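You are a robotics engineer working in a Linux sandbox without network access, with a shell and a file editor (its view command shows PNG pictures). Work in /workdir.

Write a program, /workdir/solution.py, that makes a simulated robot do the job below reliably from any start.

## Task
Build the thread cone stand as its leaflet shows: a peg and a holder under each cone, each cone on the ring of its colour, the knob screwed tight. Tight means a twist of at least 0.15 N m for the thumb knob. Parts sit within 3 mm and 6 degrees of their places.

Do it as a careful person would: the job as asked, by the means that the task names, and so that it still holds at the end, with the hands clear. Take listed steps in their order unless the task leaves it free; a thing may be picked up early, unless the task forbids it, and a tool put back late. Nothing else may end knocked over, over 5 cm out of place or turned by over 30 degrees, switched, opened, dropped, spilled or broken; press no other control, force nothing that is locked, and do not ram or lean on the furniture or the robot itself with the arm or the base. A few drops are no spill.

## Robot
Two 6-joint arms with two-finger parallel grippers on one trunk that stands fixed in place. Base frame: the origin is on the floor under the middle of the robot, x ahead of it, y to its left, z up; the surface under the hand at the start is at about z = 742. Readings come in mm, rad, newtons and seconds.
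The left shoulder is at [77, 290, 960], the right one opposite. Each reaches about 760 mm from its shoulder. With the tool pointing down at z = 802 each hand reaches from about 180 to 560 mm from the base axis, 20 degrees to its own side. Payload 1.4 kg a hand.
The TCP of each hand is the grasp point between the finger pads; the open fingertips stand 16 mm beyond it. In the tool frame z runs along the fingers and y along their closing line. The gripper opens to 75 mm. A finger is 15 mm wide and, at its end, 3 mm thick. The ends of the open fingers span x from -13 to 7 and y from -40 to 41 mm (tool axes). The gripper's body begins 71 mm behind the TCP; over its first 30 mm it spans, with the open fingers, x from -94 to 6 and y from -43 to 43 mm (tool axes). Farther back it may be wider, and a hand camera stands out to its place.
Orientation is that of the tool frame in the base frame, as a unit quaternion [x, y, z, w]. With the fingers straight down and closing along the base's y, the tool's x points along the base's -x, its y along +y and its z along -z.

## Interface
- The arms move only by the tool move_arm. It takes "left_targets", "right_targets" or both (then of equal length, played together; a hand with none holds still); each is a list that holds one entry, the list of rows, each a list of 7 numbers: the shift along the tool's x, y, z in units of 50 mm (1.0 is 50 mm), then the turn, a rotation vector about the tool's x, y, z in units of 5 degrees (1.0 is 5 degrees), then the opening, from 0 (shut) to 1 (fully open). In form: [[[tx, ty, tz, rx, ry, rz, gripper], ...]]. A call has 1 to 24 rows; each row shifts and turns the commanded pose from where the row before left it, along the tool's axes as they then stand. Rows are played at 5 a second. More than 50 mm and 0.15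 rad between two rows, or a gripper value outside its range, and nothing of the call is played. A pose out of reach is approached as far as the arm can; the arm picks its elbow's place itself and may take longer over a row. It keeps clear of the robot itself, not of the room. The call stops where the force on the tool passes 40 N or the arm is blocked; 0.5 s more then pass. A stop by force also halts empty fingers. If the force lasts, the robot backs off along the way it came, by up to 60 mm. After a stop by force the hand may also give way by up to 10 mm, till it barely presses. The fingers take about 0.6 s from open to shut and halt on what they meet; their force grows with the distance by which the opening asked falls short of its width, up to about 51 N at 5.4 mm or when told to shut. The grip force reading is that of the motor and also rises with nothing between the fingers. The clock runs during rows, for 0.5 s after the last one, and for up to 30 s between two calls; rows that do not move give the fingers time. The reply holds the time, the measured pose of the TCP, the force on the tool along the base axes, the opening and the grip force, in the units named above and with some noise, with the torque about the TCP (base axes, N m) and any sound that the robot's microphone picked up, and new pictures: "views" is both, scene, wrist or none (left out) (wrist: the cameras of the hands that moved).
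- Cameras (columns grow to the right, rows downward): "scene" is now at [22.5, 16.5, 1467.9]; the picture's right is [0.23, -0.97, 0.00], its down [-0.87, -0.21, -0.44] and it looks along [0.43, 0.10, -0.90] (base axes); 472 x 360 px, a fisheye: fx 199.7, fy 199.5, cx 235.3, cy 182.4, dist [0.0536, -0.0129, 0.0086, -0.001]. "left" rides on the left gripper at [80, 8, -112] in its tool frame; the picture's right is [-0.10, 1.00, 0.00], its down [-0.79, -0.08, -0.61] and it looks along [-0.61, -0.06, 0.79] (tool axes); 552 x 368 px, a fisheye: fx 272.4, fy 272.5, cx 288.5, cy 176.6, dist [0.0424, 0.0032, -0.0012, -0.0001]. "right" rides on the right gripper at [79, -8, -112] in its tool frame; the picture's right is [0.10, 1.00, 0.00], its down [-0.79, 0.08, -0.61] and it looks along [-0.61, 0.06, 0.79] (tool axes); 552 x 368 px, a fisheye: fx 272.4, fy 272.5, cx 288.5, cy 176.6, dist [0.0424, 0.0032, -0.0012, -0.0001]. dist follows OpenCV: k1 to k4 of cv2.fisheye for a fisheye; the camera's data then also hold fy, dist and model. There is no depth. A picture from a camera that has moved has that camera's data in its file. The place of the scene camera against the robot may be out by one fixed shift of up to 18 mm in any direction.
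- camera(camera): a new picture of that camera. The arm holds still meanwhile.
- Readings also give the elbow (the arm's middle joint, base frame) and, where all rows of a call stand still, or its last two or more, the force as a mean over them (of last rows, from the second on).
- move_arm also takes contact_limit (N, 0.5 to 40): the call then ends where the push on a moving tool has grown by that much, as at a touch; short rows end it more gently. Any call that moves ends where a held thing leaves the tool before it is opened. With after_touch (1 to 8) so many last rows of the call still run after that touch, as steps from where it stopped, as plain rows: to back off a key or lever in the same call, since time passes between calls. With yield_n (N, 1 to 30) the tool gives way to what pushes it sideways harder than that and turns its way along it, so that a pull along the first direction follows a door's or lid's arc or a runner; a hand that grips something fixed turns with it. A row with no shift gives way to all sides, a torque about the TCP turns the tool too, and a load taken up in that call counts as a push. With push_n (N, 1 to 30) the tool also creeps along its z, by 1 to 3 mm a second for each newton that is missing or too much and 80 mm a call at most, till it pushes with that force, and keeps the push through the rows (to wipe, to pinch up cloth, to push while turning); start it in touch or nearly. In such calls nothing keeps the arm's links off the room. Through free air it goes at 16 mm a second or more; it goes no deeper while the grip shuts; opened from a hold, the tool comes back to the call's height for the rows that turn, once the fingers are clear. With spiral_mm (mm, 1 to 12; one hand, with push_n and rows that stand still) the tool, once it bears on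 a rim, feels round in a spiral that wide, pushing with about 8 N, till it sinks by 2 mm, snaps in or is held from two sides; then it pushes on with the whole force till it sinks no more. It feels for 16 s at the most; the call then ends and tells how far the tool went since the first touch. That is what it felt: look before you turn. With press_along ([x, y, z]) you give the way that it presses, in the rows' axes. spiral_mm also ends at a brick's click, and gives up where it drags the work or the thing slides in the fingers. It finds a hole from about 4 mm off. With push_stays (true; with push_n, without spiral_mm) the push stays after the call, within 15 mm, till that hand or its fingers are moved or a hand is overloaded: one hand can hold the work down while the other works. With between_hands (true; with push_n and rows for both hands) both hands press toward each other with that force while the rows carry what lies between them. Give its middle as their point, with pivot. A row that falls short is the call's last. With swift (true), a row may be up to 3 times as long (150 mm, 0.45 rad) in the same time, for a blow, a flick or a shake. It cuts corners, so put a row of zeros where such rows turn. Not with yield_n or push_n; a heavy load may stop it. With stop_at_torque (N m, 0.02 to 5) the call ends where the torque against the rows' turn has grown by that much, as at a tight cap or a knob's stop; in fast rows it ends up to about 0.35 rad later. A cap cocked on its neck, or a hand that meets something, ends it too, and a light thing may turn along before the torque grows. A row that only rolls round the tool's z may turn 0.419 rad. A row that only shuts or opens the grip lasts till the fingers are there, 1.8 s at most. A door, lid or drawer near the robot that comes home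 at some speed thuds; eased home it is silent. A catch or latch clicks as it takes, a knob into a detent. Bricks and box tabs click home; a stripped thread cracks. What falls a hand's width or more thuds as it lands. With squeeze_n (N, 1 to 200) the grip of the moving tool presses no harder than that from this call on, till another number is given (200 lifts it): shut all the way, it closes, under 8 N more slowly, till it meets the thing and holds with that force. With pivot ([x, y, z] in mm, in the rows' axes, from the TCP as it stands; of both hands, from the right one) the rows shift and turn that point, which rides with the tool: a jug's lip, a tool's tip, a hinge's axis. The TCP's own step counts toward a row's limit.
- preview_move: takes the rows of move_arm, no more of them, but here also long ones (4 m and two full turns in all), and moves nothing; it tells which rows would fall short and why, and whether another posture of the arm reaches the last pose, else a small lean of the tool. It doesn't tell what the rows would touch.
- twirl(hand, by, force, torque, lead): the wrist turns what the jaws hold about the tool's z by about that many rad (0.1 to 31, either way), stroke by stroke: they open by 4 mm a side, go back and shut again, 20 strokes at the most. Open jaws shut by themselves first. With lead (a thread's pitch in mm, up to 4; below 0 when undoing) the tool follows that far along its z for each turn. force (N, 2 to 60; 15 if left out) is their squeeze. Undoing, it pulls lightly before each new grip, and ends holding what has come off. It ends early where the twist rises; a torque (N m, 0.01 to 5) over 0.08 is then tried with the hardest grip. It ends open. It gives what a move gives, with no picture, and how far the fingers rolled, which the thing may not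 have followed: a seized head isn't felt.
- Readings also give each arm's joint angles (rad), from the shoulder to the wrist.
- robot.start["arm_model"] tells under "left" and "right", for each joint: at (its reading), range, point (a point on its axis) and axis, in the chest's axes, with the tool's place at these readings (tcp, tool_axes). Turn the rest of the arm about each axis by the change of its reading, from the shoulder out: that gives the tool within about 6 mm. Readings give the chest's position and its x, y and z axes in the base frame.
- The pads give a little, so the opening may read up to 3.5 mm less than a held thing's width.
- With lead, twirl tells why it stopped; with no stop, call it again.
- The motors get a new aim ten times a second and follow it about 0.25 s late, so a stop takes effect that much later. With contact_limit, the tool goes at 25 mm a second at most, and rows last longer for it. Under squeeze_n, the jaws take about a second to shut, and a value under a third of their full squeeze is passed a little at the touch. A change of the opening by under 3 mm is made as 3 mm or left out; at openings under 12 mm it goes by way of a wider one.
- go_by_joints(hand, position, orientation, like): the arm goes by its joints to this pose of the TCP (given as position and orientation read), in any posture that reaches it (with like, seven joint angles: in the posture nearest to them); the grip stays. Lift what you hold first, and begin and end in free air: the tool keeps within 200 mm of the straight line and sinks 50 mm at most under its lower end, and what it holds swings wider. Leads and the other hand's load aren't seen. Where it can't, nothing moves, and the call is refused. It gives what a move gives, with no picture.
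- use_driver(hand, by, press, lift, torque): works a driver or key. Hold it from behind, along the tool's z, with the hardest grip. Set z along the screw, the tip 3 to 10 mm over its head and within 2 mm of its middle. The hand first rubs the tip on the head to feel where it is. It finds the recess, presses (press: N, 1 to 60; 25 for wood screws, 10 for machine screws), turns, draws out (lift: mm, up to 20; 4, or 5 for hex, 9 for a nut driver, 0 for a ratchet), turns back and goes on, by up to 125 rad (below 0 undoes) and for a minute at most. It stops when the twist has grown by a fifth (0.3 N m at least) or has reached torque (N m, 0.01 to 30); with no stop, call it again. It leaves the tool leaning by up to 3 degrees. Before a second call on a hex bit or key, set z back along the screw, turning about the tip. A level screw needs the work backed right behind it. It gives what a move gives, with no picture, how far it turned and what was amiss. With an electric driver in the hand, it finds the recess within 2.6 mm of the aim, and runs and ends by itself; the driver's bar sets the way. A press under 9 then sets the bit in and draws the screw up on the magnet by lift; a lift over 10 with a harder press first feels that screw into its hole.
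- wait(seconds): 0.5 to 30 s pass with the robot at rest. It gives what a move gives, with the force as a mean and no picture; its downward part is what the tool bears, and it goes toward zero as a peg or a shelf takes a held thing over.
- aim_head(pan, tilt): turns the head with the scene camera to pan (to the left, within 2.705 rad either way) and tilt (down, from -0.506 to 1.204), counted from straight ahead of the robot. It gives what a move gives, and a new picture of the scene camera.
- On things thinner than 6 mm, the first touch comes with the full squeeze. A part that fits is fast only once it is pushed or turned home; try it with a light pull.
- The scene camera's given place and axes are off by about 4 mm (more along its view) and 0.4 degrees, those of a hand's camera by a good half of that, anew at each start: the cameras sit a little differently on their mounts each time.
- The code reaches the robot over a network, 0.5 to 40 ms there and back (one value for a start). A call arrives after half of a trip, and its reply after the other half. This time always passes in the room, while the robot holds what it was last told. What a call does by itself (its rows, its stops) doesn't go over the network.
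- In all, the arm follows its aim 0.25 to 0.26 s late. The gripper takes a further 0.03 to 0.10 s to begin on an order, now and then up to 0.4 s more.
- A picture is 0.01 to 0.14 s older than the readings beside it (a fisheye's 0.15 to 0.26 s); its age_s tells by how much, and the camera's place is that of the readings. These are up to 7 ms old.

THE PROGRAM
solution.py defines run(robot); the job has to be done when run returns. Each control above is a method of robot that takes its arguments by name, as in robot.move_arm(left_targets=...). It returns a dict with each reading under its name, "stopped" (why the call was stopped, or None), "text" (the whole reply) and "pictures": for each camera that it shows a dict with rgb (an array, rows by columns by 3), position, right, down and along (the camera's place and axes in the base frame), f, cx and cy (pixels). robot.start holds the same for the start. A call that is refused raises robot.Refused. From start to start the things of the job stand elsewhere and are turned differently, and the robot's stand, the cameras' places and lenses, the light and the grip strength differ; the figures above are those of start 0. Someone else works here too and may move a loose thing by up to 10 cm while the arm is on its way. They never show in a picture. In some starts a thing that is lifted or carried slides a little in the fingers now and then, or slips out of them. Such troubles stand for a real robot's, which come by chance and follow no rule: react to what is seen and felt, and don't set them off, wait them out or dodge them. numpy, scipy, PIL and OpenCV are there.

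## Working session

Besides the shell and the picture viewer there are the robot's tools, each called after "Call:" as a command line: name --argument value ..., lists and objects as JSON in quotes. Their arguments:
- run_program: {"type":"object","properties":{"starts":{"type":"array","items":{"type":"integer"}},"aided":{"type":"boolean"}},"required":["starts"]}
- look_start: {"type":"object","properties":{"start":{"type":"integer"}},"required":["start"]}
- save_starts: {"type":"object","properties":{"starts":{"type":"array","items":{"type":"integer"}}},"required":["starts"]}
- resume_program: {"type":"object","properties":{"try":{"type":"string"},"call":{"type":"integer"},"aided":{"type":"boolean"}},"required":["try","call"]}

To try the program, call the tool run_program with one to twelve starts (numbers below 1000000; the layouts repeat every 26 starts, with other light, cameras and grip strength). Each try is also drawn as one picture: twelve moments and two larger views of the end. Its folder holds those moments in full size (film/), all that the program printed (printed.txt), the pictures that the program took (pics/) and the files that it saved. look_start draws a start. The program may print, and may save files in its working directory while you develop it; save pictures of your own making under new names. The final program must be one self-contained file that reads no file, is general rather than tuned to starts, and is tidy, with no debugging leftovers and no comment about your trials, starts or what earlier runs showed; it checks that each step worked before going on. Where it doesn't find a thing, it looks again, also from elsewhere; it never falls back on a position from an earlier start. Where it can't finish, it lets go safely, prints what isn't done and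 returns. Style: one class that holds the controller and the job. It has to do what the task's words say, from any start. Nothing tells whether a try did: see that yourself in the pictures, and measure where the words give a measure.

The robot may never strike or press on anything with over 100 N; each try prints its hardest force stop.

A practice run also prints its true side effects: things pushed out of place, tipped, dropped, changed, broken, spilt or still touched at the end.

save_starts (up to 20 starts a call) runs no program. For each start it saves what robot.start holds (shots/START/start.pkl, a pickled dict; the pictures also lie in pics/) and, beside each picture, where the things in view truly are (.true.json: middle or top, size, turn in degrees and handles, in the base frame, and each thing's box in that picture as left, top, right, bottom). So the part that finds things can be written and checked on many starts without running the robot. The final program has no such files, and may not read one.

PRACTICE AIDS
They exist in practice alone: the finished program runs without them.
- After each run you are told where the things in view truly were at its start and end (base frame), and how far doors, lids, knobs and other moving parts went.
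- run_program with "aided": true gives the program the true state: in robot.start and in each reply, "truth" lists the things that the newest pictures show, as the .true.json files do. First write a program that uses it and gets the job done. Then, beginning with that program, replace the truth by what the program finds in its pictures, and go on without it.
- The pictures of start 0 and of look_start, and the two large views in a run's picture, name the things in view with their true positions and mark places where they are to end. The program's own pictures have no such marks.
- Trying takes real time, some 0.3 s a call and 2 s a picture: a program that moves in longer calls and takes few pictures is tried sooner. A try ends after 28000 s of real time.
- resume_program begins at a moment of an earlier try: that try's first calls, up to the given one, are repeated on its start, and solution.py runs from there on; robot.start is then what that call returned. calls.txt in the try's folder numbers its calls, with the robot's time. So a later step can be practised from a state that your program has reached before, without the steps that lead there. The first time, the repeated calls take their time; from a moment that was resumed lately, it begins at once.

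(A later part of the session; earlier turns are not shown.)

```bash
cd /workdir; cat src/d_motion.py
```

```text
# ---------------------------------------------------------------------------------------------------- the job

class ConeStandJob:
    """Drives the robot through the leaflet's steps. A step that goes wrong raises RuntimeError and is tried anew."""

    def __init__(self, robot):
        self.robot = robot
        self.reading = robot.start
        self.random = np.random.default_rng(0)
        self.aim = {hand: self.read_tool(hand) for hand in SIDES}
        self.astray = set()
        self.gap = {hand: FULL_GAP for hand in SIDES}
        self.offsets = {hand: np.zeros(6) for hand in SIDES}
        self.lag = {hand: np.zeros(6) for hand in SIDES}
        self.mount = {hand: inverse(self.read_tool(hand)) @ camera_pose(robot.start["pictures"][hand]) for hand in SIDES}
        self.things = [new_thing("trunk", np.eye(4))]
        self.table = 742.0
        self.base = None
        self.foreseen = []
        self.held = None
        self.views = []

    # ------------------------------------------------------------------------------------------------ moving

    def read_tool(self, hand):
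        axes = Rotation.from_quat(self.reading[hand + "_orientation"]).as_rotvec()
        return shift(self.reading[hand + "_position"]) @ turn(axes)

    def joints(self, hand):
        return joints_for(hand, self.read_tool(hand)) + self.offsets[hand]

    def aimed(self, hand):
        return joints_for(hand, self.aim[hand]) + self.offsets[hand]

    def tool(self, hand):
        return tool_at(hand, self.joints(hand))

    def play(self, hand, aims=(), gap=None, hold=1, **options):
        """Send the joints' aims through these angles, a row for each. Returns why the robot stopped, if it did."""
        if gap is not None:
            self.gap[hand] = gap
        steps = []
        for q in aims:
            target, pieces = tool_at(hand, q - self.offsets[hand]), 2
            while pieces > 1:
                rest = inverse(self.aim[hand]) @ target
                move, spin = origin(rest), rotation_vector(rest)
                pieces = np.ceil(max(np.linalg.norm(move) / 49, np.linalg.norm(spin) / 0.148, 0.5))
                steps.append(np.round(np.r_[move / 50, np.degrees(spin) / 5] / pieces, 3))
                self.aim[hand] = self.aim[hand] @ shift(steps[-1][:3] * 50) @ turn(np.radians(steps[-1][3:] * 5))
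        rows = [[*step.tolist(), self.gap[hand] / FULL_GAP] for step in steps + [np.zeros(6)] * hold]
        for first in range(0, len(rows), 24):
            self.reading = self.robot.move_arm(**{hand + "_targets": [rows[first:first + 24]]}, **options)
            if "out of reach" in self.reading["text"]:
                self.astray.add(hand)
            if self.reading["stopped"]:
                self.aim[hand] = self.read_tool(hand)
                return self.reading["stopped"]
        return None

    def move(self, hand, aims=(), gap=None, hold=1, **options):
        stopped = self.play(hand, aims, gap, hold, **options)
        if stopped:
            raise RuntimeError(f"the {hand} arm was stopped: {stopped}")

    def follow(self, hand, path, gap=None, speed=1.0):
        """Go through free air along a path of joint angles, easing in and out."""
        for _ in range(2):
            corners = np.vstack([self.aimed(hand), path])
            dense = np.vstack([np.linspace(a, b, 30) for a, b in zip(corners, corners[1:])])
            steps = inverse(tool_at(hand, dense[:-1])) @ tool_at(hand, dense[1:])
            rows = np.r_[0, np.cumsum(np.max([np.linalg.norm(origin(steps), axis=1) / 45,
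                                              np.linalg.norm(rotation_vector(steps), axis=1) / 0.135,
                                              np.abs(np.diff(dense, axis=0)).max(1) / 0.16], axis=0) / speed + 1e-9)]
            count = int(rows[-1] + 2.8)
            pace = np.minimum(np.minimum(np.arange(count) + 1, count - np.arange(count)) / 2.5, 1)
            marks = np.cumsum(pace) / pace.sum() * rows[-1]
            self.move(hand, np.stack([np.interp(marks, rows, column) for column in dense.T], 1), gap, hold=2)
            if hand not in self.astray:
                self.lag[hand] = self.aimed(hand) - self.joints(hand)
                return
            self.astray.discard(hand)
            self.aim[hand], path = self.read_tool(hand), corners[-1:]
        raise RuntimeError(f"the {hand} arm could not get where it was sent")

    def travel(self, hand, goal, gap=None):
        """Take one arm to these joint angles, round all that is known, with the other arm out of the way."""
        if np.abs(self.joints(OTHER[hand]) - PARKED).max() > 0.15:
            self.follow(OTHER[hand], self.route(OTHER[hand], PARKED))
        self.follow(hand, self.route(hand, goal, gap), gap)

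    def line(self, hand, target, gap=None, speed=0.5):
        """Move the tool straight to a pose, allowing for how far the joints trail their aims."""
        start = self.tool(hand)
        shares = np.linspace(0, 1, 6)[1:]
        poses = (shift(origin(start) + shares[:, None] * origin(target - start))
                 @ turn(rotation_vector(target @ inverse(start)), shares) @ turn(rotation_vector(start)))
        self.follow(hand, joints_for(hand, poses) + self.lag[hand], gap, speed)

    def settle(self, hand, target, tolerance=1.5):
        """Nudge the tool till the readings put it at the pose."""
        for _ in range(3):
            if np.abs(origin(target - self.tool(hand))).max() < tolerance:
                break
            self.move(hand, [self.aimed(hand) + 0.9 * (joints_for(hand, target) - self.joints(hand))])
            self.lag[hand] = self.aimed(hand) - self.joints(hand)

    def held_pose(self):
        return self.tool(self.held.hand) @ self.held.pose

    def bear(self, steps, hold=1, **options):
        """Lead the held part through steps (pose, force at its foot[, torque]), as far as what it touches lets it."""
        hand, aims = self.held.hand, []
        for pose, *load in steps:
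            q = joints_for(hand, pose @ inverse(self.held.pose))
            aims.append(q + self.lag[hand] + joint_give(hand, q, origin(pose), *load))
        return self.play(hand, aims, hold=hold, **options)

    # ------------------------------------------------------------------------------------------------ planning

    def clearance(self, hand, q, gap, loaded=False, ignore=(), other_joints=PARKED):
        """The least room round the arm at each set of joint angles, up to ROOMY; below zero where it can't go."""
        q = np.asarray(q)
        in_hand = hand_balls(gap)
        if loaded:
            balls = np.array(KINDS[self.held.part.kind].balls, float)
            in_hand = np.vstack([in_hand, np.c_[carry(self.held.pose, balls[:, :3]), balls[:, 3]]])
        result = np.minimum(joint_room(q - self.offsets[hand]) * 300, ROOMY)
        possible = result > 0
        if not possible.any():
            return result
        middles, radii = arm_balls(hand, q[possible], in_hand)
        middles[:, :FINGERTIP_BALLS, 2] += 14
        radii = np.broadcast_to(radii, middles.shape[:2])
        room = middles[..., 2] - radii - self.table
        for thing in self.things + self.foreseen:
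            if any(thing is other for other in ignore) or self.held and thing is self.held.part:
                continue
            for piece in SHAPES[thing.kind]:
                frame = thing.pose @ piece.frame
                reach = np.abs(frame[:3, :3]) @ piece.half + ROOMY + 55
                near = middles[..., 2] < frame[2, 3] + reach[2]
                for axis in (0, 1):
                    near &= np.abs(middles[..., axis] - frame[axis, 3]) < reach[axis]
                if thing.kind == "trunk":
                    near[:, -1] = False
                if near.any():
                    room[near] = np.minimum(room[near], distance(piece, carry(inverse(frame), middles[near])) - radii[near])
        count = len(in_hand)
        own = distance(SHOULDER, middles[:, :count] - yaw_axis(hand) - origin(SHOULDER.frame)) - radii[:, :count]
        room[:, :count] = np.minimum(room[:, :count], own)
        for middle, radius in zip(*arm_balls(OTHER[hand], other_joints, np.array([(-20, 0, -40, 85), (10, 0, -125, 100)]))):
            room = np.minimum(room, np.linalg.norm(middles - middle, axis=-1) - radius - radii)
        result[possible] = np.minimum(result[possible], room.min(1))
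        return result

    def route(self, hand, goal, gap=None):
        """A clear path of joint angles from here to the goal: the shortest through a cloud of random stations."""
        start = np.clip(self.joints(hand), JOINT_LOW + 0.02, JOINT_HIGH - 0.02)
        loaded = self.held is not None and self.held.hand == hand
        gap = KINDS[self.held.part.kind].width if loaded else gap or self.gap[hand]
        ends = np.array([start, goal])

        def room(q):
            return self.clearance(hand, q, gap, loaded, other_joints=self.joints(OTHER[hand]))

        end_room = room(ends)

        def is_clear(a, b, wanted):
            q = np.linspace(a, b, int(np.abs(b - a).max() / 0.03) + 2)
            slack = end_room - 3 + 60 * np.maximum(np.abs(q[:, None] - ends).max(-1) - 0.05, 0)
            return np.all(room(q) >= np.minimum(slack.min(1), wanted))

        if is_clear(start, goal, TRAVEL_ROOM):
            return ends[1:]
        for wanted, spread in ((TRAVEL_ROOM, 0.15), (TRAVEL_ROOM, 0.3), (12, 0.3), (8, 0.5)):
            shares = np.clip(self.random.uniform(-0.4, 1.4, (300, 1)), 0, 1)
            scatter = self.random.normal([0, -0.8, 0, 0, 0, 0], 1, (300, 6)) * self.random.uniform(0.3, 1.5, (300, 1))
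            cloud = start + shares * (goal - start) + spread * scatter
            raised = joints_for(hand, shift(np.outer([30, 60, 100, 150, 200], Z))[:, None] @ tool_at(hand, ends))
            cloud = np.vstack([raised.reshape(-1, 6), cloud])
            nodes = np.vstack([ends, cloud[room(cloud) >= wanted][:90]])
            lengths = np.linalg.norm((nodes[:, None] - nodes) * [1.5, 1.5, 1, 1, 1, 0.7], axis=-1) + 0.05
            lengths[0, 1] = lengths[1, 0] = np.inf
            checked = set()
            for _ in range(250):
                cost, before = dijkstra(lengths, indices=1, return_predecessors=True)
                if np.isinf(cost[0]):
                    break
                path = [0]
                while path[-1] != 1:
                    path.append(before[path[-1]])
                for a, b in zip(path, path[1:]):
                    if (a, b) not in checked and not is_clear(nodes[a], nodes[b], wanted):
                        lengths[a, b] = lengths[b, a] = np.inf
                        break
                    checked.add((a, b))
                else:
                    return nodes[path[1:]]
        raise RuntimeError(f"the {hand} arm has no clear way")

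    def rate(self, hand, part, poses):
        """How good each row of tool poses is for handling the part: the room round the arm, less for a big twist."""
        q = joints_for(hand, poses)
        room = self.clearance(hand, q, open_gap(part.kind), ignore=[part]).min(-1)
        score = np.minimum(room, 20) + 0.1 * room - 1.5 * np.abs(q[..., 0, 5]) - 2 * np.abs(q[..., 0, 4] - np.pi / 2)
        return np.where(room >= LEAST_ROOM, score + 10, -np.inf)

    def rate_picks(self, hand, part, pose, tilts=TILTS):
        """Scores and tool poses for gripping a part at a pose, by tilt and way round."""
        tools = pose @ grip_poses(part.kind, tilts)
        lifts = shift(np.outer(np.linspace(0, hover_height(part.kind), 4), Z))
        return self.rate(hand, part, lifts @ tools[:, :, None]), tools

    def rate_fits(self, hand, part, goal, grips):
        """Scores and lean directions for fitting a part at its goal, for tool poses given in the part's frame."""
        spec, tools = KINDS[part.kind], goal @ grips
        lifts = shift(np.outer(np.linspace(0, max(spec.clear + 20, hover_height(part.kind)), 5), Z))
        score = self.rate(hand, part, lifts @ tools[..., None, :, :])
        q = joints_for(hand, tools)
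        score[(q[..., 3] > JOINT_HIGH[3] - 0.005 * spec.push) | (q[..., 2] > JOINT_HIGH[2] - 0.004 * spec.push)] = -np.inf
        across = unit(tools[..., :3, 1] * [1, 1, 0])
        ways = np.stack([np.cross(across, Z), np.cross(Z, across)], -2)
        if spec.lean:
            leaned = shift(spec.entry * Z) @ about(origin(goal), turn(np.cross(Z, ways), spec.lean)) @ tools[..., None, :, :]
            leans = self.rate(hand, part, leaned[..., None, :, :])
            score = np.minimum(score, leans.max(-1) + 2)
            return score, np.take_along_axis(ways, leans.argmax(-1)[..., None, None], -2)[..., 0, :]
        return score, ways[..., 0, :]

    def plan(self, parts, goals):
        """For every part and goal, the best way to pick the one and fit it at the other with one hand."""
        kind, plans = parts[0].kind, {}
        handy = -0.06 * np.abs(np.degrees(TILTS) - 15) - 0.1 * np.maximum(np.degrees(TILTS) - 35, 0)
        for hand in SIDES:
            fits = [self.rate_fits(hand, parts[0], goal, grip_poses(kind, TILTS))[0].max(1) for goal in goals]
            for i, part in enumerate(parts):
                picks, tools = self.rate_picks(hand, part, part.pose)
                for j, fit in enumerate(fits):
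                    score = np.minimum(picks.max(1), fit) + 0.2 * (picks.max(1) + fit) + handy
                    k = score.argmax()
                    if np.isfinite(score[k]) and ((i, j) not in plans or score[k] > plans[i, j].score):
                        grip = inverse(part.pose) @ tools[k, picks[k].argmax()]
                        plans[i, j] = Record(score=score[k], hand=hand, part=part, grip=grip, tilt=TILTS[k])
        return plans
```

```bash
cd /workdir; cat src/e_see.py src/f_job.py
```

```text
    # ------------------------------------------------------------------------------------------------ looking

    def look(self, hand):
        """A picture from a hand's camera."""
        view = new_view(self.robot.camera(camera=hand)["pictures"][hand], self.tool(hand) @ self.mount[hand])
        view.hand, view.joints = hand, self.joints(hand)
        return view

    def sight_base(self, view, spread):
        """The camera's pose in the base's frame, where it may be turned by so many degrees, and the share seen."""
        swings = np.linspace(-spread, spread, 2 * int(spread / 0.75) + 1)
        cameras = inverse(self.base.pose) @ view.pose @ turn(np.radians(grid(swings, swings, swings[::4])))
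        return fit_rings(view, cameras[ring_scores(view, cameras).argmax()])

    def set_base(self, pose):
        self.base.pose = pose
        for thing in self.things:
            if thing.seat is not None:
                thing.pose = pose @ thing.seat

    def calibration_stations(self, hand, count=7):
        """Joint angles from which a hand's camera sees the whole base, as unlike each other as can be."""
        middle = carry(self.base.pose, BASE_TOP * Z)
        yaw, tilt, roll, away = grid(np.radians(np.arange(-180, 180, 15)), np.radians([0, 20, 40, 55]),
                                     np.radians([-20, 0, 20]), [70, 130, 200]).T
        tools = (shift(middle) @ turn(Z, yaw) @ turn(Y, np.pi - tilt) @ turn(X, roll)
                 @ shift(np.outer(away, [0.1, 0, -1]) - 15 * X))
        q = joints_for(hand, tools)
        usable = self.clearance(hand, q, FULL_GAP) >= TRAVEL_ROOM
        q, away = q[usable], away[usable]
        chosen = [np.argmin(np.abs(q[:, 5]) + np.abs(q[:, 4] - np.pi / 2) + away / 100)]
        while len(chosen) < count:
            unlike = np.linalg.norm(np.clip(q[:, None] - q[chosen], -1, 1), axis=-1).min(1)
            chosen.append(np.argmax(unlike * (1 - away / 500)))
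        return sorted(q[chosen], key=lambda angles: angles[5])

    def calibrate(self):
        """Find what the joints' readings and the cameras' mounts are off by, from views of the base's rings."""
        sights = []
        for hand in SIDES:
            for station in self.calibration_stations(hand):
                self.travel(hand, station)
                view = self.look(hand)
                camera, share = self.sight_base(view, 6)
                self.note('cal', hand, share)  #dbg
                if share > 0.4:
                    sights.append((hand, view.joints - self.offsets[hand], camera))
        sigmas = np.r_[np.tile([0.6, 0.5, 0.5, 2, 1.5, 2, 2.5, 2.5, 2.5, 0.25, 0.25, 0.25], 2), 15, 15, 15, 3]

        def unpack(x):
            return ({hand: np.radians(x[12 * k:12 * k + 6]) for k, hand in enumerate(SIDES)},
                    {hand: self.mount[hand] @ nudge(x[12 * k + 6:12 * k + 12]) for k, hand in enumerate(SIDES)},
                    self.base.pose @ shift(x[24:27]) @ turn(Z, np.radians(x[27])))

        def misfit(x):
            offsets, mounts, base = unpack(x)
            errors = [x / sigmas]
            for hand, q, camera in sights:
                error = inverse(base @ camera) @ tool_at(hand, q + offsets[hand]) @ mounts[hand]
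                errors += [(carry(error, [0, -30, 160]) - [0, -30, 160]) / 0.7, np.degrees(rotation_vector(error)) / 0.16]
            return np.concatenate(errors)

        fit = least_squares(misfit, np.zeros(28), loss="soft_l1", f_scale=2)
        self.offsets, self.mount, base = unpack(fit.x)
        self.note('calibrated', len(sights), fit.x, 'rms', np.sqrt(np.mean(fit.fun[28:] ** 2)), 'base', origin(base))  #dbg
        self.set_base(base)
        self.table = base[2, 3]

    def find_base_again(self, hand, point):
        """Set the base's pose from a fresh picture, so that it is right against this hand at a point on the base."""
        view = self.look(hand)
        camera, share = self.sight_base(view, 3)
        if share > 0.2:
            seen = view.pose @ inverse(camera)
            pose = shift(carry(seen, point)) @ turn(Z, heading(seen)) @ shift(-point)
            self.note('base', share, origin(pose - self.base.pose), np.degrees(rotation_vector(seen @ inverse(self.base.pose))))  #dbg
            self.set_base(pose)
        else: self.note('NO BASE', share)  #dbg
        return view

    # ------------------------------------------------------------------------------------------------ handling

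    def pick(self, hand, part, grip):
        """Take a part with the tool at the pose grip in the part's frame, and lift it clear."""
        spec, above = KINDS[part.kind], shift(hover_height(part.kind) * Z)
        self.travel(hand, joints_for(hand, above @ part.pose @ grip), open_gap(part.kind))
        self.inspect(hand, part)
        self.line(hand, shift(8 * Z) @ part.pose @ grip)
        self.line(hand, part.pose @ grip, speed=0.2)
        self.settle(hand, part.pose @ grip)
        self.note('at grip', origin(self.tool(hand) - part.pose @ grip))  #dbg
        self.move(hand, gap=0, hold=3, squeeze_n=spec.squeeze)
        self.held = Record(hand=hand, part=part, pose=inverse(self.tool(hand)) @ part.pose)
        self.note('gap', self.reading[hand + '_finger_gap'], self.reading[hand + '_grip_force'])  #dbg
        self.line(hand, shift(35 * Z) @ self.tool(hand), speed=0.3)
        self.check_hold(self.look(hand))

    def let_go(self):
        """Take the load off the arm, open the fingers and rise clear of the part."""
        hand, part = self.held.hand, self.held.part
        self.move(hand, [self.joints(hand)], hold=0)
        part.pose, self.held = self.held_pose(), None
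        self.move(hand, [self.joints(hand)], open_gap(part.kind), hold=3)
        self.lag[hand] = np.zeros(6)
        self.line(hand, shift(hover_height(part.kind) * Z) @ self.tool(hand))

    def bring(self, seat):
        """Carry the held part to just above its seat. Returns the goal as seen from there, and the way to lean."""
        hand, part = self.held.hand, self.held.part
        spec = KINDS[part.kind]
        seats = seat @ turn(Z, np.arange(spec.sides) * 2 * np.pi / spec.sides)
        score, ways = self.rate_fits(hand, part, self.base.pose @ seat, inverse(seat) @ seats @ inverse(self.held.pose))
        best = score.argmax()
        self.note('bring', name(part), score[best], ways[best])  #dbg
        above = shift((spec.clear + 22) * Z)
        self.travel(hand, joints_for(hand, above @ self.base.pose @ seats[best] @ inverse(self.held.pose)))
        self.check_hold(self.find_base_again(hand, origin(seat) + spec.entry * Z))
        return self.base.pose @ seats[best], ways[best]

    def hook_in(self, goal, way, aside):
        """Lean the part so that its rim catches in the opening, draw it to the middle and stand it up."""
        spec, hand = KINDS[self.held.part.kind], self.held.hand
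        mouth = shift(spec.entry * Z + aside * np.cross(Z, way)) @ goal
        draw = np.sign(spec.drag) * way

        def at(height, along, lean):
            return shift(height * Z + along * draw) @ about(origin(mouth), turn(np.cross(Z, way), lean * spec.lean)) @ mouth

        back, tool = -abs(spec.drag), inverse(self.held.pose)
        self.line(hand, at(spec.clear - spec.entry + 14, back, 1) @ tool, speed=0.4)
        self.settle(hand, at(spec.clear - spec.entry + 14, back, 1) @ tool)
        self.line(hand, at(5, back, 1) @ tool, speed=0.2)
        self.trace('hover', mouth, way)  #dbg
        self.bear([(at(z, back, 1), -push * Z) for z, push in ((2.5, 0), (0, 0), (0, 1.5), (0, 3), (0, 3.5))])
        self.trace('touch', mouth, way)  #dbg
        across = np.cross(Z, way)
        self.bear([(at(-1, back * (1 - share), 1), 2.5 * share * draw + sway * across - 3.5 * Z)
                   for share, sway in ((0.3, 0), (0.6, 1), (0.8, -1), (1, 1), (1, -1), (1, 0))])
        self.trace('drag', mouth, way)  #dbg
        self.bear([(at(-1 - 3 * share, 0, 1 - share), 2.5 * (1 - share) * draw - 4.5 * Z) for share in np.arange(1, 7) / 6])
        self.trace('upright', mouth, way)  #dbg

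    def push_home(self, goal):
        """Press the part down into its place with a force that grows slowly. Returns how far above it it is."""
        spec = KINDS[self.held.part.kind]
        pushes = np.linspace(5, spec.push, int(spec.push / 1.3))
        for stage in np.array_split(pushes, int(spec.push / 6)):
            here = shift(origin(self.held_pose() - goal)) @ goal
            self.bear([(here, -push * Z) for push in stage])
            self.trace(f'push {stage[-1]:.0f}', goal, X)  #dbg
        here = shift(origin(self.held_pose() - goal)) @ goal
        self.bear([(shift(0.1 * (spec.push - push) * Z) @ here, -push * Z) for push in np.linspace(spec.push, 2, 5)])
        self.trace('eased', goal, X)  #dbg
        return origin(self.held_pose() - goal)[2]

    def slide_down(self, goal, height, push):
        """Lower the part along its goal's axis from where it is to a height above the goal."""
        start = origin(self.held_pose() - goal)
        heights = np.linspace(start[2], height, int(abs(start[2] - height) / 8) + 2)[1:]
        self.bear([(shift([*start[:2], z]) @ goal, -push * Z) for z in heights])

    def fit(self, seat):
        """Put the held part in its seat on the base and let go of it."""
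        part, hand = self.held.part, self.held.hand
        spec = KINDS[part.kind]
        goal, way = self.bring(seat)
        for aside in (0, 2, -2, 0, 4, -4):
            if spec.lean:
                self.hook_in(goal, way, aside)
                if origin(self.held_pose() - goal)[2] > spec.entry - 2:
                    self.note('MISSED')  #dbg
                    self.lag[hand] = np.zeros(6)
                    self.line(hand, shift((spec.entry + 14) * Z) @ goal @ inverse(self.held.pose))
                    continue
            else:
                self.settle(hand, shift((spec.clear + 22) * Z) @ goal @ inverse(self.held.pose))
                self.line(hand, shift(10 * Z) @ goal @ inverse(self.held.pose))
            if part.kind == "knob":
                return self.screw(seat, goal)
            if spec.entry > 20:
                self.slide_down(goal, 2, 1)
                self.trace('slid', goal, X)  #dbg
            self.push_home(goal)
            self.let_go()
            part.seat = seat
            self.set_base(self.base.pose)
            self.verify(hand, part)
            return
        raise RuntimeError(f"the {name(part)} did not go in")

    def set_down(self, spot):
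        """Stand the held part on the table."""
        hand, tool = self.held.hand, inverse(self.held.pose)
        self.travel(hand, joints_for(hand, shift(40 * Z) @ spot @ tool))
        self.line(hand, shift(6 * Z) @ spot @ tool)
        self.bear([(shift(z * Z) @ spot, -push * Z) for z, push in ((3, 0), (0, 0), (0, 1.5), (0, 3))])
        self.let_go()

    def relay(self, part, goals):
        """Move a part that can't be fitted from where it is to a free spot from which it can."""
        spec = KINDS[part.kind]
        spots = np.c_[grid(np.arange(250, 600, 35), np.arange(-420, 421, 35)), np.zeros(250)] + self.table * Z
        room = np.min([distance(piece, carry(inverse(thing.pose @ piece.frame), spots + 12 * Z))
                       for thing in self.things if thing is not part for piece in SHAPES[thing.kind]], 0)
        radius = max(np.hypot(x, y) + r for x, y, _, r in spec.balls)
        detour = (np.linalg.norm(spots - origin(part.pose), axis=1) + np.linalg.norm(spots - origin(goals[0]), axis=1)
                  + np.abs(spots[:, 0] - 380) - 3 * np.minimum(room - radius, 90))
        picks = {hand: self.rate_picks(hand, part, part.pose) for hand in SIDES}
        self.foreseen = self.still_to_come(part.kind)
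        fits = {hand: np.max([self.rate_fits(hand, part, goal, grip_poses(part.kind, TILTS))[0].max(1) for goal in goals], 0)
                for hand in SIDES}
        best = None
        for count, index in enumerate(index for index in np.argsort(detour) if room[index] > radius + 25):
            spot = shift(spots[index]) @ turn(Z, self.random.uniform(0, 2 * np.pi))
            there = {hand: self.rate_picks(hand, part, spot) for hand in SIDES}
            onward = max(np.minimum(there[hand][0].max(1), fits[hand]).max() for hand in SIDES)
            for hand in SIDES:
                scores = np.minimum(picks[hand][0].max(1), there[hand][0].max(1)) - np.abs(TILTS - 0.2)
                k = scores.argmax()
                score = scores[k] + onward
                if np.isfinite(score) and (best is None or score > best[0]):
                    tool = picks[hand][1][k, picks[hand][0][k].argmax()]
                    grip = inverse(part.pose) @ tool
                    best = score, hand, grip, there[hand][1][k, there[hand][0][k].argmax()] @ inverse(grip)
            if best and count >= 15:
                break
        self.foreseen = []
        if best is None:
            raise RuntimeError(f"the {name(part)} can't be brought to its place")
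        _, hand, grip, spot = best
        self.note('RELAY', name(part), hand, origin(part.pose), origin(spot), best[0])  #dbg
        self.pick(hand, part, grip)
        self.set_down(spot)

    # ------------------------------------------------------------------------------------------------ the steps

    def open_seats(self, kind):
        """The seats of a kind of part that are still empty, by the colour of their ring."""
        places = RINGS if kind in ("peg", "holder", "cone") else {None: (0, 0)}
        seats = {colour: shift([*at, KINDS[kind].foot]) for colour, at in places.items()}
        taken = [thing.seat for thing in self.things if thing.kind == kind and thing.seat is not None]
        return {colour: seat for colour, seat in seats.items() if not any(np.allclose(seat, other) for other in taken)}

    def still_to_come(self, kind):
        """The parts that will stand on the base by the time that this kind has its turn."""
        return [new_thing(earlier, self.base.pose @ seat) for earlier in list(KINDS)[:list(KINDS).index(kind)]
                for seat in self.open_seats(earlier).values()]

    def free_hemmed_in(self):
        """Move parts out of places where the growing stand would bar the way to them."""
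        for part in [thing for thing in self.things if thing.kind in ("holder", "cone", "cross", "knob")]:
            if np.linalg.norm(origin(part.pose - self.base.pose)) < 250:
                self.foreseen = self.still_to_come(part.kind)
                best = max(self.rate_picks(hand, part, part.pose)[0].max() for hand in SIDES)
                self.foreseen = []
                if best < 0 <= max(self.rate_picks(hand, part, part.pose)[0].max() for hand in SIDES):
                    self.relay(part, [self.base.pose @ seat for colour, seat in self.open_seats(part.kind).items()
                                      if part.colour in (None, colour)])

    def fit_next(self, kind):
        """Fit one more part of a kind: of those that suit each other, the pair whose seat is farthest away."""
        seats = self.open_seats(kind)
        parts = [thing for thing in self.things if thing.kind == kind and thing.seat is None]
        goals = [self.base.pose @ seat for seat in seats.values()]
        plans = self.plan(parts, goals)
        scores = np.array([[-1000 if part.colour not in (None, colour) else plans[i, j].score if (i, j) in plans else -30
                            for j, colour in enumerate(seats)] for i, part in enumerate(parts)])
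        i, j = max(zip(*linear_sum_assignment(-scores)), key=lambda pair: min(scores[pair], 25) + 0.05 * goals[pair[1]][0, 3])
        if (i, j) not in plans:
            return self.relay(parts[i], goals[j:j + 1])
        plan = plans[i, j]
        self.note('=====', name(plan.part), plan.hand, np.degrees(plan.tilt), plan.score, origin(plan.part.pose), list(seats)[j])  #dbg
        self.pick(plan.hand, plan.part, plan.grip)
        self.fit(list(seats.values())[j])

    def screw(self, seat, goal):
        raise SystemExit

    def build(self):
        self.survey()
        self.free_hemmed_in()
        for kind in KINDS:
            while self.open_seats(kind):
                self.fit_next(kind)
```

```bash
cd /workdir; cat dev/aided.py dev/b.sh dev/m0.py dev/m3.py dev/L.py dev/n.sh
```

```text
import pickle,time,traceback
np.set_printoptions(precision=1,suppress=True,linewidth=220)
KN={'cone stand base':'base','spool peg':'peg','cone holder':'holder','square mast':'mast','thread guide cross':'cross','thumb knob':'knob','peg holder':'rack','cone stand leaflet':'leaflet'}
def tkind(t): return KN.get(t['name'],'cone' if 'thread cone' in t['name'] else None)
def tpose(t):
    k=tkind(t); H=KINDS[k].height if k in KINDS else t['foot_top_z'][1]-t['foot_top_z'][0]
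    return shift([*t['centre'][:2],(t['centre'][2]-H/2+t['foot_top_z'][0])/2])@turn(Z,np.radians(t['yaw']))
class Spy:
    def __init__(s,r): s.r=r; s.start=r.start; s.Refused=r.Refused; s.n=0; s.truth=r.start.get('truth',[]); s.pics=[]; s.job=None; s.last=r.start
    def __getattr__(s,k):
        f=getattr(s.r,k)
        def g(**kw):
            out=f(**kw); s.n+=1
            if 'clock' in out: s.last=out
            if out.get('pictures'):
                s.truth=out.get('truth',[]); j=s.job
                for c,p in out['pictures'].items():
                    s.pics.append(dict(n=s.n,cam=c,pic=p,truth=s.truth,state=j.state(),reading={a:b for a,b in s.last.items() if a not in('pictures','truth')}))
            if k=='move_arm' or k=='twirl':
                t=[l for l in out['text'].split('\n') if not l.startswith(('left_','right_','chest','head','clock','left j','right j','stops so far'))]
                if t: s.job.note('   TEXT',t)
            return out
        return g
class Dev(ConeStandJob):
    def __init__(s,robot):
        s.f=open('notes.txt','w'); s.robot=Spy(robot); s.robot.job=s; s.marks={}
        if robot.start.get('clock',1)==0: ConeStandJob.__init__(s,s.robot)
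    def state(s): return pickle.dumps({k:v for k,v in s.__dict__.items() if k not in('robot','f','reading','views','marks')})
    def note(s,*a): print(f"{s.robot.n:4d} {s.robot.last['clock']:6.1f}",*[f'{v:.2f}' if isinstance(v,float) else v for v in a],file=s.f,flush=True)
    def mark(s): s.marks[s.robot.n]=s.state()
    def trace(s,tag,goal,way):
        d=origin(s.held_pose()-goal); h=s.held.hand; s.mark()
        s.note('  ',tag,np.array([d@way,d@np.cross(Z,way),d[2]]),'rot',np.degrees(rotation_vector(s.held_pose()@inverse(goal))),'F',s.reading[h+'_ft_force'],'T',s.reading[h+'_torque'])
    def fit_next(s,kind): s.mark(); s.note('MARK',kind); return ConeStandJob.fit_next(s,kind)
    def dump(s): pickle.dump(s.robot.pics,open('pics.pkl','wb')); pickle.dump(s.marks,open('marks.pkl','wb'))
    def load(s,run,n):
        s.__dict__.update(pickle.loads(pickle.load(open(f'/workdir/runs/{run}/marks.pkl','rb'))[n])); s.robot.n=n; s.reading=s.robot.wait(seconds=0.5); s.views=[]
class Aided(Dev):
    def near(s,part,pose=None):
        P=origin(part.pose if pose is None else pose)
        c=[t for t in s.robot.truth if tkind(t)==part.kind and (part.colour is None or part.colour in t['name'])]
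        return min(c,key=lambda t:np.linalg.norm(origin(tpose(t))-P)) if c else None
    def absorb(s,T):
        for t in T:
            k=tkind(t)
            if k is None: continue
            P=tpose(t)
            if any(o.kind==k and (k in('leaflet','rack') or np.linalg.norm(origin(o.pose-P))<15) for o in s.things): continue
            if k=='leaflet': s.note('leaflet',t); P=P@turn(Z,np.pi/2)
            if k=='rack': s.note('rack',t)
            s.things.append(new_thing(k,P,t['name'].split()[0] if k=='cone' else None))
    def survey(s):
        s.absorb(s.robot.truth); s.base=[t for t in s.things if t.kind=='base'][0]; s.table=s.base.pose[2,3]
        for h in SIDES: s.follow(h,s.route(h,PARKED))
        s.robot.aim_head(pan=0.0,tilt=1.0); s.absorb(s.robot.truth)
        if not any(t.kind=='rack' for t in s.things):
            m=[t for t in s.things if t.kind=='mast'][0]; s.things.append(new_thing('rack',m.pose@turn(Z,np.pi)@shift([98,0,-6])))
        if not any(t.kind=='leaflet' for t in s.things):
            b=origin(s.base.pose); s.things.append(new_thing('leaflet',shift([800,b[1],b[2]])))
        true=s.base.pose; s.calibrate(); s.drift=s.base.pose@inverse(true); s.note('drift',origin(s.base.pose-true),np.degrees(heading(s.drift)))
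        for t in s.things:
            if t.kind not in('base','trunk'): t.pose=s.drift@t.pose
    def inspect(s,hand,part):
        s.look(hand); t=s.near(part)
        if t is None: s.note('NOT SEEN'); return
        P=s.drift@tpose(t); d=origin(P-part.pose)
        if np.linalg.norm(d)>4: s.note('MOVED',d,t)
        part.pose=shift(d)@part.pose
    def check_hold(s,view):
        P=s.held_pose(); t=s.near(s.held.part,P)
        if t: 
            e=carry(s.drift,t['centre'])-carry(P,KINDS[s.held.part.kind].height/2*Z)
            s.note('  hold err',e,'tilt',t['tilt'],np.degrees(np.arccos(P[2,2].clip(-1,1))),'gap',s.reading[s.held.hand+'_finger_gap'],'SLIP' if np.linalg.norm(e)>5 else '')
            if np.linalg.norm(e)>25: raise RuntimeError('lost')
    def verify(s,hand,part):
        s.look(hand); t=s.near(part); b=s.near(s.base)
        if t and b: s.note('VERIFY',name(part),carry(inverse(tpose(b)),t['centre'])-KINDS[part.kind].height/2*Z-origin(part.seat),'tilt',t['tilt'],'base',b['centre'],b['yaw'])
def run(robot):
    job=Aided(robot)
    try: main(job)
    except (Exception,SystemExit): job.note(traceback.format_exc()[-900:])
    finally: job.dump()
cd /workdir; cat src/[a-f]_*.py dev/aided.py $1 > solution.py; python -c "import ast;ast.parse(open('solution.py').read())"
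def main(job): job.build()
def strokes(job,hand,goal,tilts):
    yaws=np.radians(np.arange(0,-720,-5.))
    best=None
    for tilt in tilts:
        G=grip_poses('knob',np.array([tilt]))[0,0]
        q=joints_for(hand,shift(25*Z)@goal@turn(Z,yaws)@G)
        ok=(job.clearance(hand,q,46,ignore=[t for t in job.things if t.kind in('knob','cross','mast')])>8)&(joint_room(q)>0.08)
        run=0
        for i in range(len(ok)):
            run=run+1 if ok[i] else 0
            if run and (best is None or run>best[0]): best=(run,tilt,yaws[i-run+1],yaws[i],G)
        job.note(hand,np.degrees(tilt),ok[:72].sum()*5)
    return best
def show(job,hand,tag):
    job.look(hand); T={tkind(t):t for t in job.robot.truth}
    job.note('   TRUE',tag,*[(k,T[k]['centre'],T[k]['yaw'],T[k]['tilt']) for k in('knob','cross','base') if k in T],[ (a,b) for a,b in T.get('knob',{}).items() if a not in('name','centre','size','yaw','tilt','foot_top_z','box')])
def main(job):
    job.load('020_start11',526)
    hand='left'; job.move(hand,gap=0,hold=3,squeeze_n=200)
    P=job.held_pose(); job.lag[hand]=job.aimed(hand)-job.joints(hand); q0=job.joints(hand)
    for k in range(16):
        now=job.held_pose(); yaw=heading(inverse(P)@now); tq=0.06*(k+1)
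        job.bear([(P@turn(Z,yaw),-3*Z,-1000*tq*Z)],hold=4)
        dq=job.aimed(hand)-job.joints(hand)-job.lag[hand]
        job.look(hand); T={tkind(t):t for t in job.robot.truth}
        job.note(round(tq,2),'Tz',job.reading[hand+'_torque'][2],'yaw',np.degrees(heading(inverse(P)@job.held_pose())),'wind',np.degrees(rotation_vector(job.aim[hand]@inverse(job.read_tool(hand)))),origin(job.held_pose()-P),[T[k]['yaw'] for k in('knob','cross','base') if k in T])
import sys,os,time,pickle,glob
os.environ.setdefault('OMP_NUM_THREADS','1')
_src=''.join(open(f).read() for f in sorted(glob.glob('/workdir/src/[a-f]_*.py')))+open('/workdir/dev/aided.py').read()
open('/tmp/_all.py','w').write(_src); exec(compile(_src,'/tmp/_all.py','exec'))
def pics(run): return pickle.load(open(f'/workdir/runs/{run}/pics.pkl','rb'))
def jobat(p):
    j=ConeStandJob.__new__(ConeStandJob); j.__dict__.update(pickle.loads(p['state'])); j.reading=p['reading']; j.note=lambda *a:print(*a); return j
def save(name,ims,cols=3,sc=1.0):
    ims=[cv2.resize(np.ascontiguousarray(i),None,fx=sc,fy=sc,interpolation=cv2.INTER_CUBIC if sc>=1 else cv2.INTER_AREA) for i in ims]
    h=max(i.shape[0] for i in ims); w=max(i.shape[1] for i in ims); M=np.zeros(((len(ims)+cols-1)//cols*h,cols*w,3),np.uint8)
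    for k,i in enumerate(ims): M[k//cols*h:k//cols*h+i.shape[0],k%cols*w:k%cols*w+i.shape[1]]=i
    cv2.imwrite(f'/workdir/v/{name}.png',M[...,::-1])
# usage: n.sh run [grep pattern]
sed 's/\[ */[/g; s/  */ /g; s/ T \[[^]]*\]$//' /workdir/runs/$1/notes.txt | grep -E "${2:-.}" | cut -c1-${3:-200}
```

```bash
cd /workdir; ls shots | head -40; ls shots/0 shots/0/pics; cat shots/0/pics/000_scene.true.json | head -c 5000; echo; cat dev/fake.py dev/lay.py dev/sag.py; ls runs; nproc; free -g
```

```text
0
1
10
11
12
13
14
15
16
17
18
19
2
20
21
22
23
24
25
3
4
5
6
7
8
9
shots/0:
pics
start.pkl

shots/0/pics:
000_left.json
000_left.png
000_left.true.json
000_right.json
000_right.png
000_right.true.json
000_scene.json
000_scene.png
000_scene.true.json
{"time_s": 0.0, "things": [{"name": "cone stand base", "centre": [362.0, 84.0, 755.0], "size": [200.0, 200.0, 26.0], "yaw": -97.0, "tilt": 0, "foot_top_z": [742.0, 768.0], "box": [207, 154, 272, 214]}, {"name": "spool peg", "centre": [369.0, 466.0, 795.0], "size": [10.0, 10.0, 95.0], "yaw": -80.0, "tilt": 0, "foot_top_z": [748.0, 843.0]}, {"name": "cone holder", "centre": [269.0, 301.0, 756.0], "size": [43.0, 43.0, 28.0], "yaw": -167.0, "tilt": 0, "foot_top_z": [742.0, 770.0], "box": [176, 186, 188, 198]}, {"name": "red thread cone", "centre": [519.0, -235.0, 799.0], "size": [58.0, 58.0, 114.0], "yaw": 61.0, "tilt": 0, "foot_top_z": [742.0, 856.0], "box": [313, 157, 328, 173]}, {"name": "spool peg", "centre": [379.0, 417.0, 795.0], "size": [10.0, 10.0, 95.0], "yaw": -80.0, "tilt": 0, "foot_top_z": [748.0, 843.0]}, {"name": "cone holder", "centre": [210.0, 400.0, 756.0], "size": [43.0, 43.0, 28.0], "yaw": 34.0, "tilt": 0, "foot_top_z": [742.0, 770.0], "box": [152, 194, 161, 206]}, {"name": "yellow thread cone", "centre": [380.0, -95.0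, 799.0], "size": [58.0, 58.0, 114.0], "yaw": -81.0, "tilt": 0, "foot_top_z": [742.0, 856.0], "box": [278, 173, 295, 196]}, {"name": "spool peg", "centre": [388.0, 368.0, 795.0], "size": [10.0, 10.0, 95.0], "yaw": -80.0, "tilt": 0, "foot_top_z": [748.0, 843.0]}, {"name": "cone holder", "centre": [260.0, -116.0, 756.0], "size": [43.0, 43.0, 28.0], "yaw": -171.0, "tilt": 0, "foot_top_z": [742.0, 770.0], "box": [281, 211, 293, 224]}, {"name": "green thread cone", "centre": [712.0, -79.0, 799.0], "size": [58.0, 58.0, 114.0], "yaw": -104.0, "tilt": 0, "foot_top_z": [742.0, 856.0], "box": [282, 109, 299, 133]}, {"name": "spool peg", "centre": [397.0, 319.0, 795.0], "size": [10.0, 10.0, 95.0], "yaw": -80.0, "tilt": 0, "foot_top_z": [748.0, 843.0]}, {"name": "cone holder", "centre": [488.0, 326.0, 756.0], "size": [43.0, 43.0, 28.0], "yaw": 90.0, "tilt": 0, "foot_top_z": [742.0, 770.0]}, {"name": "blue thread cone", "centre": [522.0, -133.0, 799.0], "size": [58.0, 58.0, 114.0], "yaw": -25.0, "tilt": 0, "foot_top_z": [742.0, 856.0], "box": [290, 144, 303, 168]}, {"name": "square mast", "centre": [406.0, 270.0, 854.0], "size": [18.0, 18.0, 212.0], "yaw": -80.0, "tilt": 0, "foot_top_z": [748.0, 960.0], "box": [189, 132, 203, 165]}, {"name": "thread guide cross", "centre": [355.0, -245.0, 751.0], "size": [118.0, 118.0, 18.0], "yaw": -42.0, "tilt": 0, "foot_top_z": [742.0, 760.0], "box": [299, 184, 338, 223]}, {"name": "thumb knob", "centre": [507.0, 261.0, 751.0], "size": [30.0, 30.0, 19.0], "yaw": -138.0, "tilt": 0, "foot_top_z": [742.0, 761.0]}]}
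import sys,os,time
sys.path.insert(0,'/workdir/dev'); os.makedirs('/tmp/fk'+sys.argv[1],exist_ok=True); os.chdir('/tmp/fk'+sys.argv[1])
exec(open('/workdir/solution.py').read())
from lay import things
class Fake:
    Refused=ValueError
    def __init__(s,n):
        s.start=pickle.load(open(f'/workdir/shots/{n}/start.pkl','rb')); s.start['truth']=things(n); s.r=dict(s.start); s.t=0
        s.T={h:shift(s.r[h+'_position'])@turn(Rotation.from_quat(s.r[h+'_orientation']).as_rotvec()) for h in SIDES}
    def move_arm(s,**kw):
        for h in SIDES:
            for r in kw.get(h+'_targets',[[]])[0]:
                r=np.array(r); assert np.linalg.norm(r[:3])<=1 and np.linalg.norm(r[3:6])*5<=np.degrees(.15)
                s.T[h]=s.T[h]@shift(r[:3]*50)@turn(np.radians(r[3:6]*5)); s.t+=.2
            s.r[h+'_position']=origin(s.T[h]).tolist(); s.r[h+'_orientation']=Rotation.from_matrix(s.T[h][:3,:3]).as_quat().tolist()
        s.t+=.5; s.r.update(clock=s.t,text='',stopped=None,pictures={}); return dict(s.r)
    def camera(s,camera): return dict(pictures={camera:s.start['pictures'][camera]},truth=s.start['truth'])
    def aim_head(s,**k): return {**s.r,**s.camera('scene')}
class A(Aided):
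    def sight_base(s,v,sp): return inverse(s.base.pose)@v.pose,1.
    def inspect(s,*a): pass
    def check_hold(s,*a): pass
    def verify(s,*a): pass
    def bear(s,steps,**k): return Aided.bear(s,[(p,np.zeros(3)) for p,*f in steps],**k)
for n in sys.argv[1:]:
    t0=time.time(); job=A(Fake(int(n)))
    try: main(job)
    except SystemExit: print(n,'ok',job.robot.n,round(job.robot.last['clock']),round(time.time()-t0),[l[12:60] for l in open('notes.txt') if 'RELAY' in l])
    except Exception: print(n,traceback.format_exc()[-500:])
import json,pickle,numpy as np
def things(s):
    out={}
    for c in ('scene','left','right'):
        for t in json.load(open(f'/workdir/shots/{s}/pics/000_{c}.true.json'))['things']:
            out[(t['name'],tuple(t['centre']))]=t
    return list(out.values())
if __name__=='__main__':
  for s in range(26):
    d=pickle.load(open(f'/workdir/shots/{s}/start.pkl','rb'))
    T=things(s)
    print('---',s,len(T),'L',d['left_position'],'R',d['right_position'],d['head pan, tilt'])
    short={'cone stand base':'base','spool peg':'peg','cone holder':'hold','square mast':'mast','thread guide cross':'cross','thumb knob':'knob'}
    o=[]
    for t in sorted(T,key=lambda t:t['name']):
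        n=short.get(t['name'],t['name'].split()[0])
        c=t['centre']
        o.append(f"{n}({c[0]:.0f},{c[1]:.0f}"+(f",z{t['foot_top_z'][0]:.0f},y{t['yaw']:.0f}" if n in('base','mast','cross') else '')+(f",T{t['tilt']}" if t['tilt'] else '')+")")
    print(' '.join(o))
exec(open('/workdir/dev/L.py').read())
def sights(run,nmax=1e9):
    out=[]
    for p in pics(run):
        if p['cam']=='scene' or p['n']>nmax: continue
        j=jobat(p); h=p['cam']; v=new_view(p['pic'],j.tool(h)@j.mount[h]); cam,sh=j.sight_base(v,6)
        b=[t for t in p['truth'] if tkind(t)=='base']
        if sh>0.45 and b: out.append((h,joints_for(h,j.read_tool(h)),cam,sh,p['n'],tpose(b[0]),inverse(j.read_tool(h))@camera_pose(p['pic']),np.delete(p['reading'][h+'_joint angles'],2)))
    return out
if __name__=='__main__':
    D={r:sights(r,n) for r,n in (('016_start0',60),('016_start3',330),('016_start11',330))}
    pickle.dump(D,open('/tmp/sights.pkl','wb'))
002_start1
004_start1
005_start1
006_start11
006_start13
007_start11
008_start11
009_start11
010_start11
011_start11
012_start11
013_start11
014_start11
015_start11
016_start0
016_start11
016_start3
017_start11
018_start11
019_start11
020_start11
021_start11
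022_start11
2
               total        used        free      shared  buff/cache   available
Mem:               3           0           3           0           0           3
Swap:              0           0           0
```

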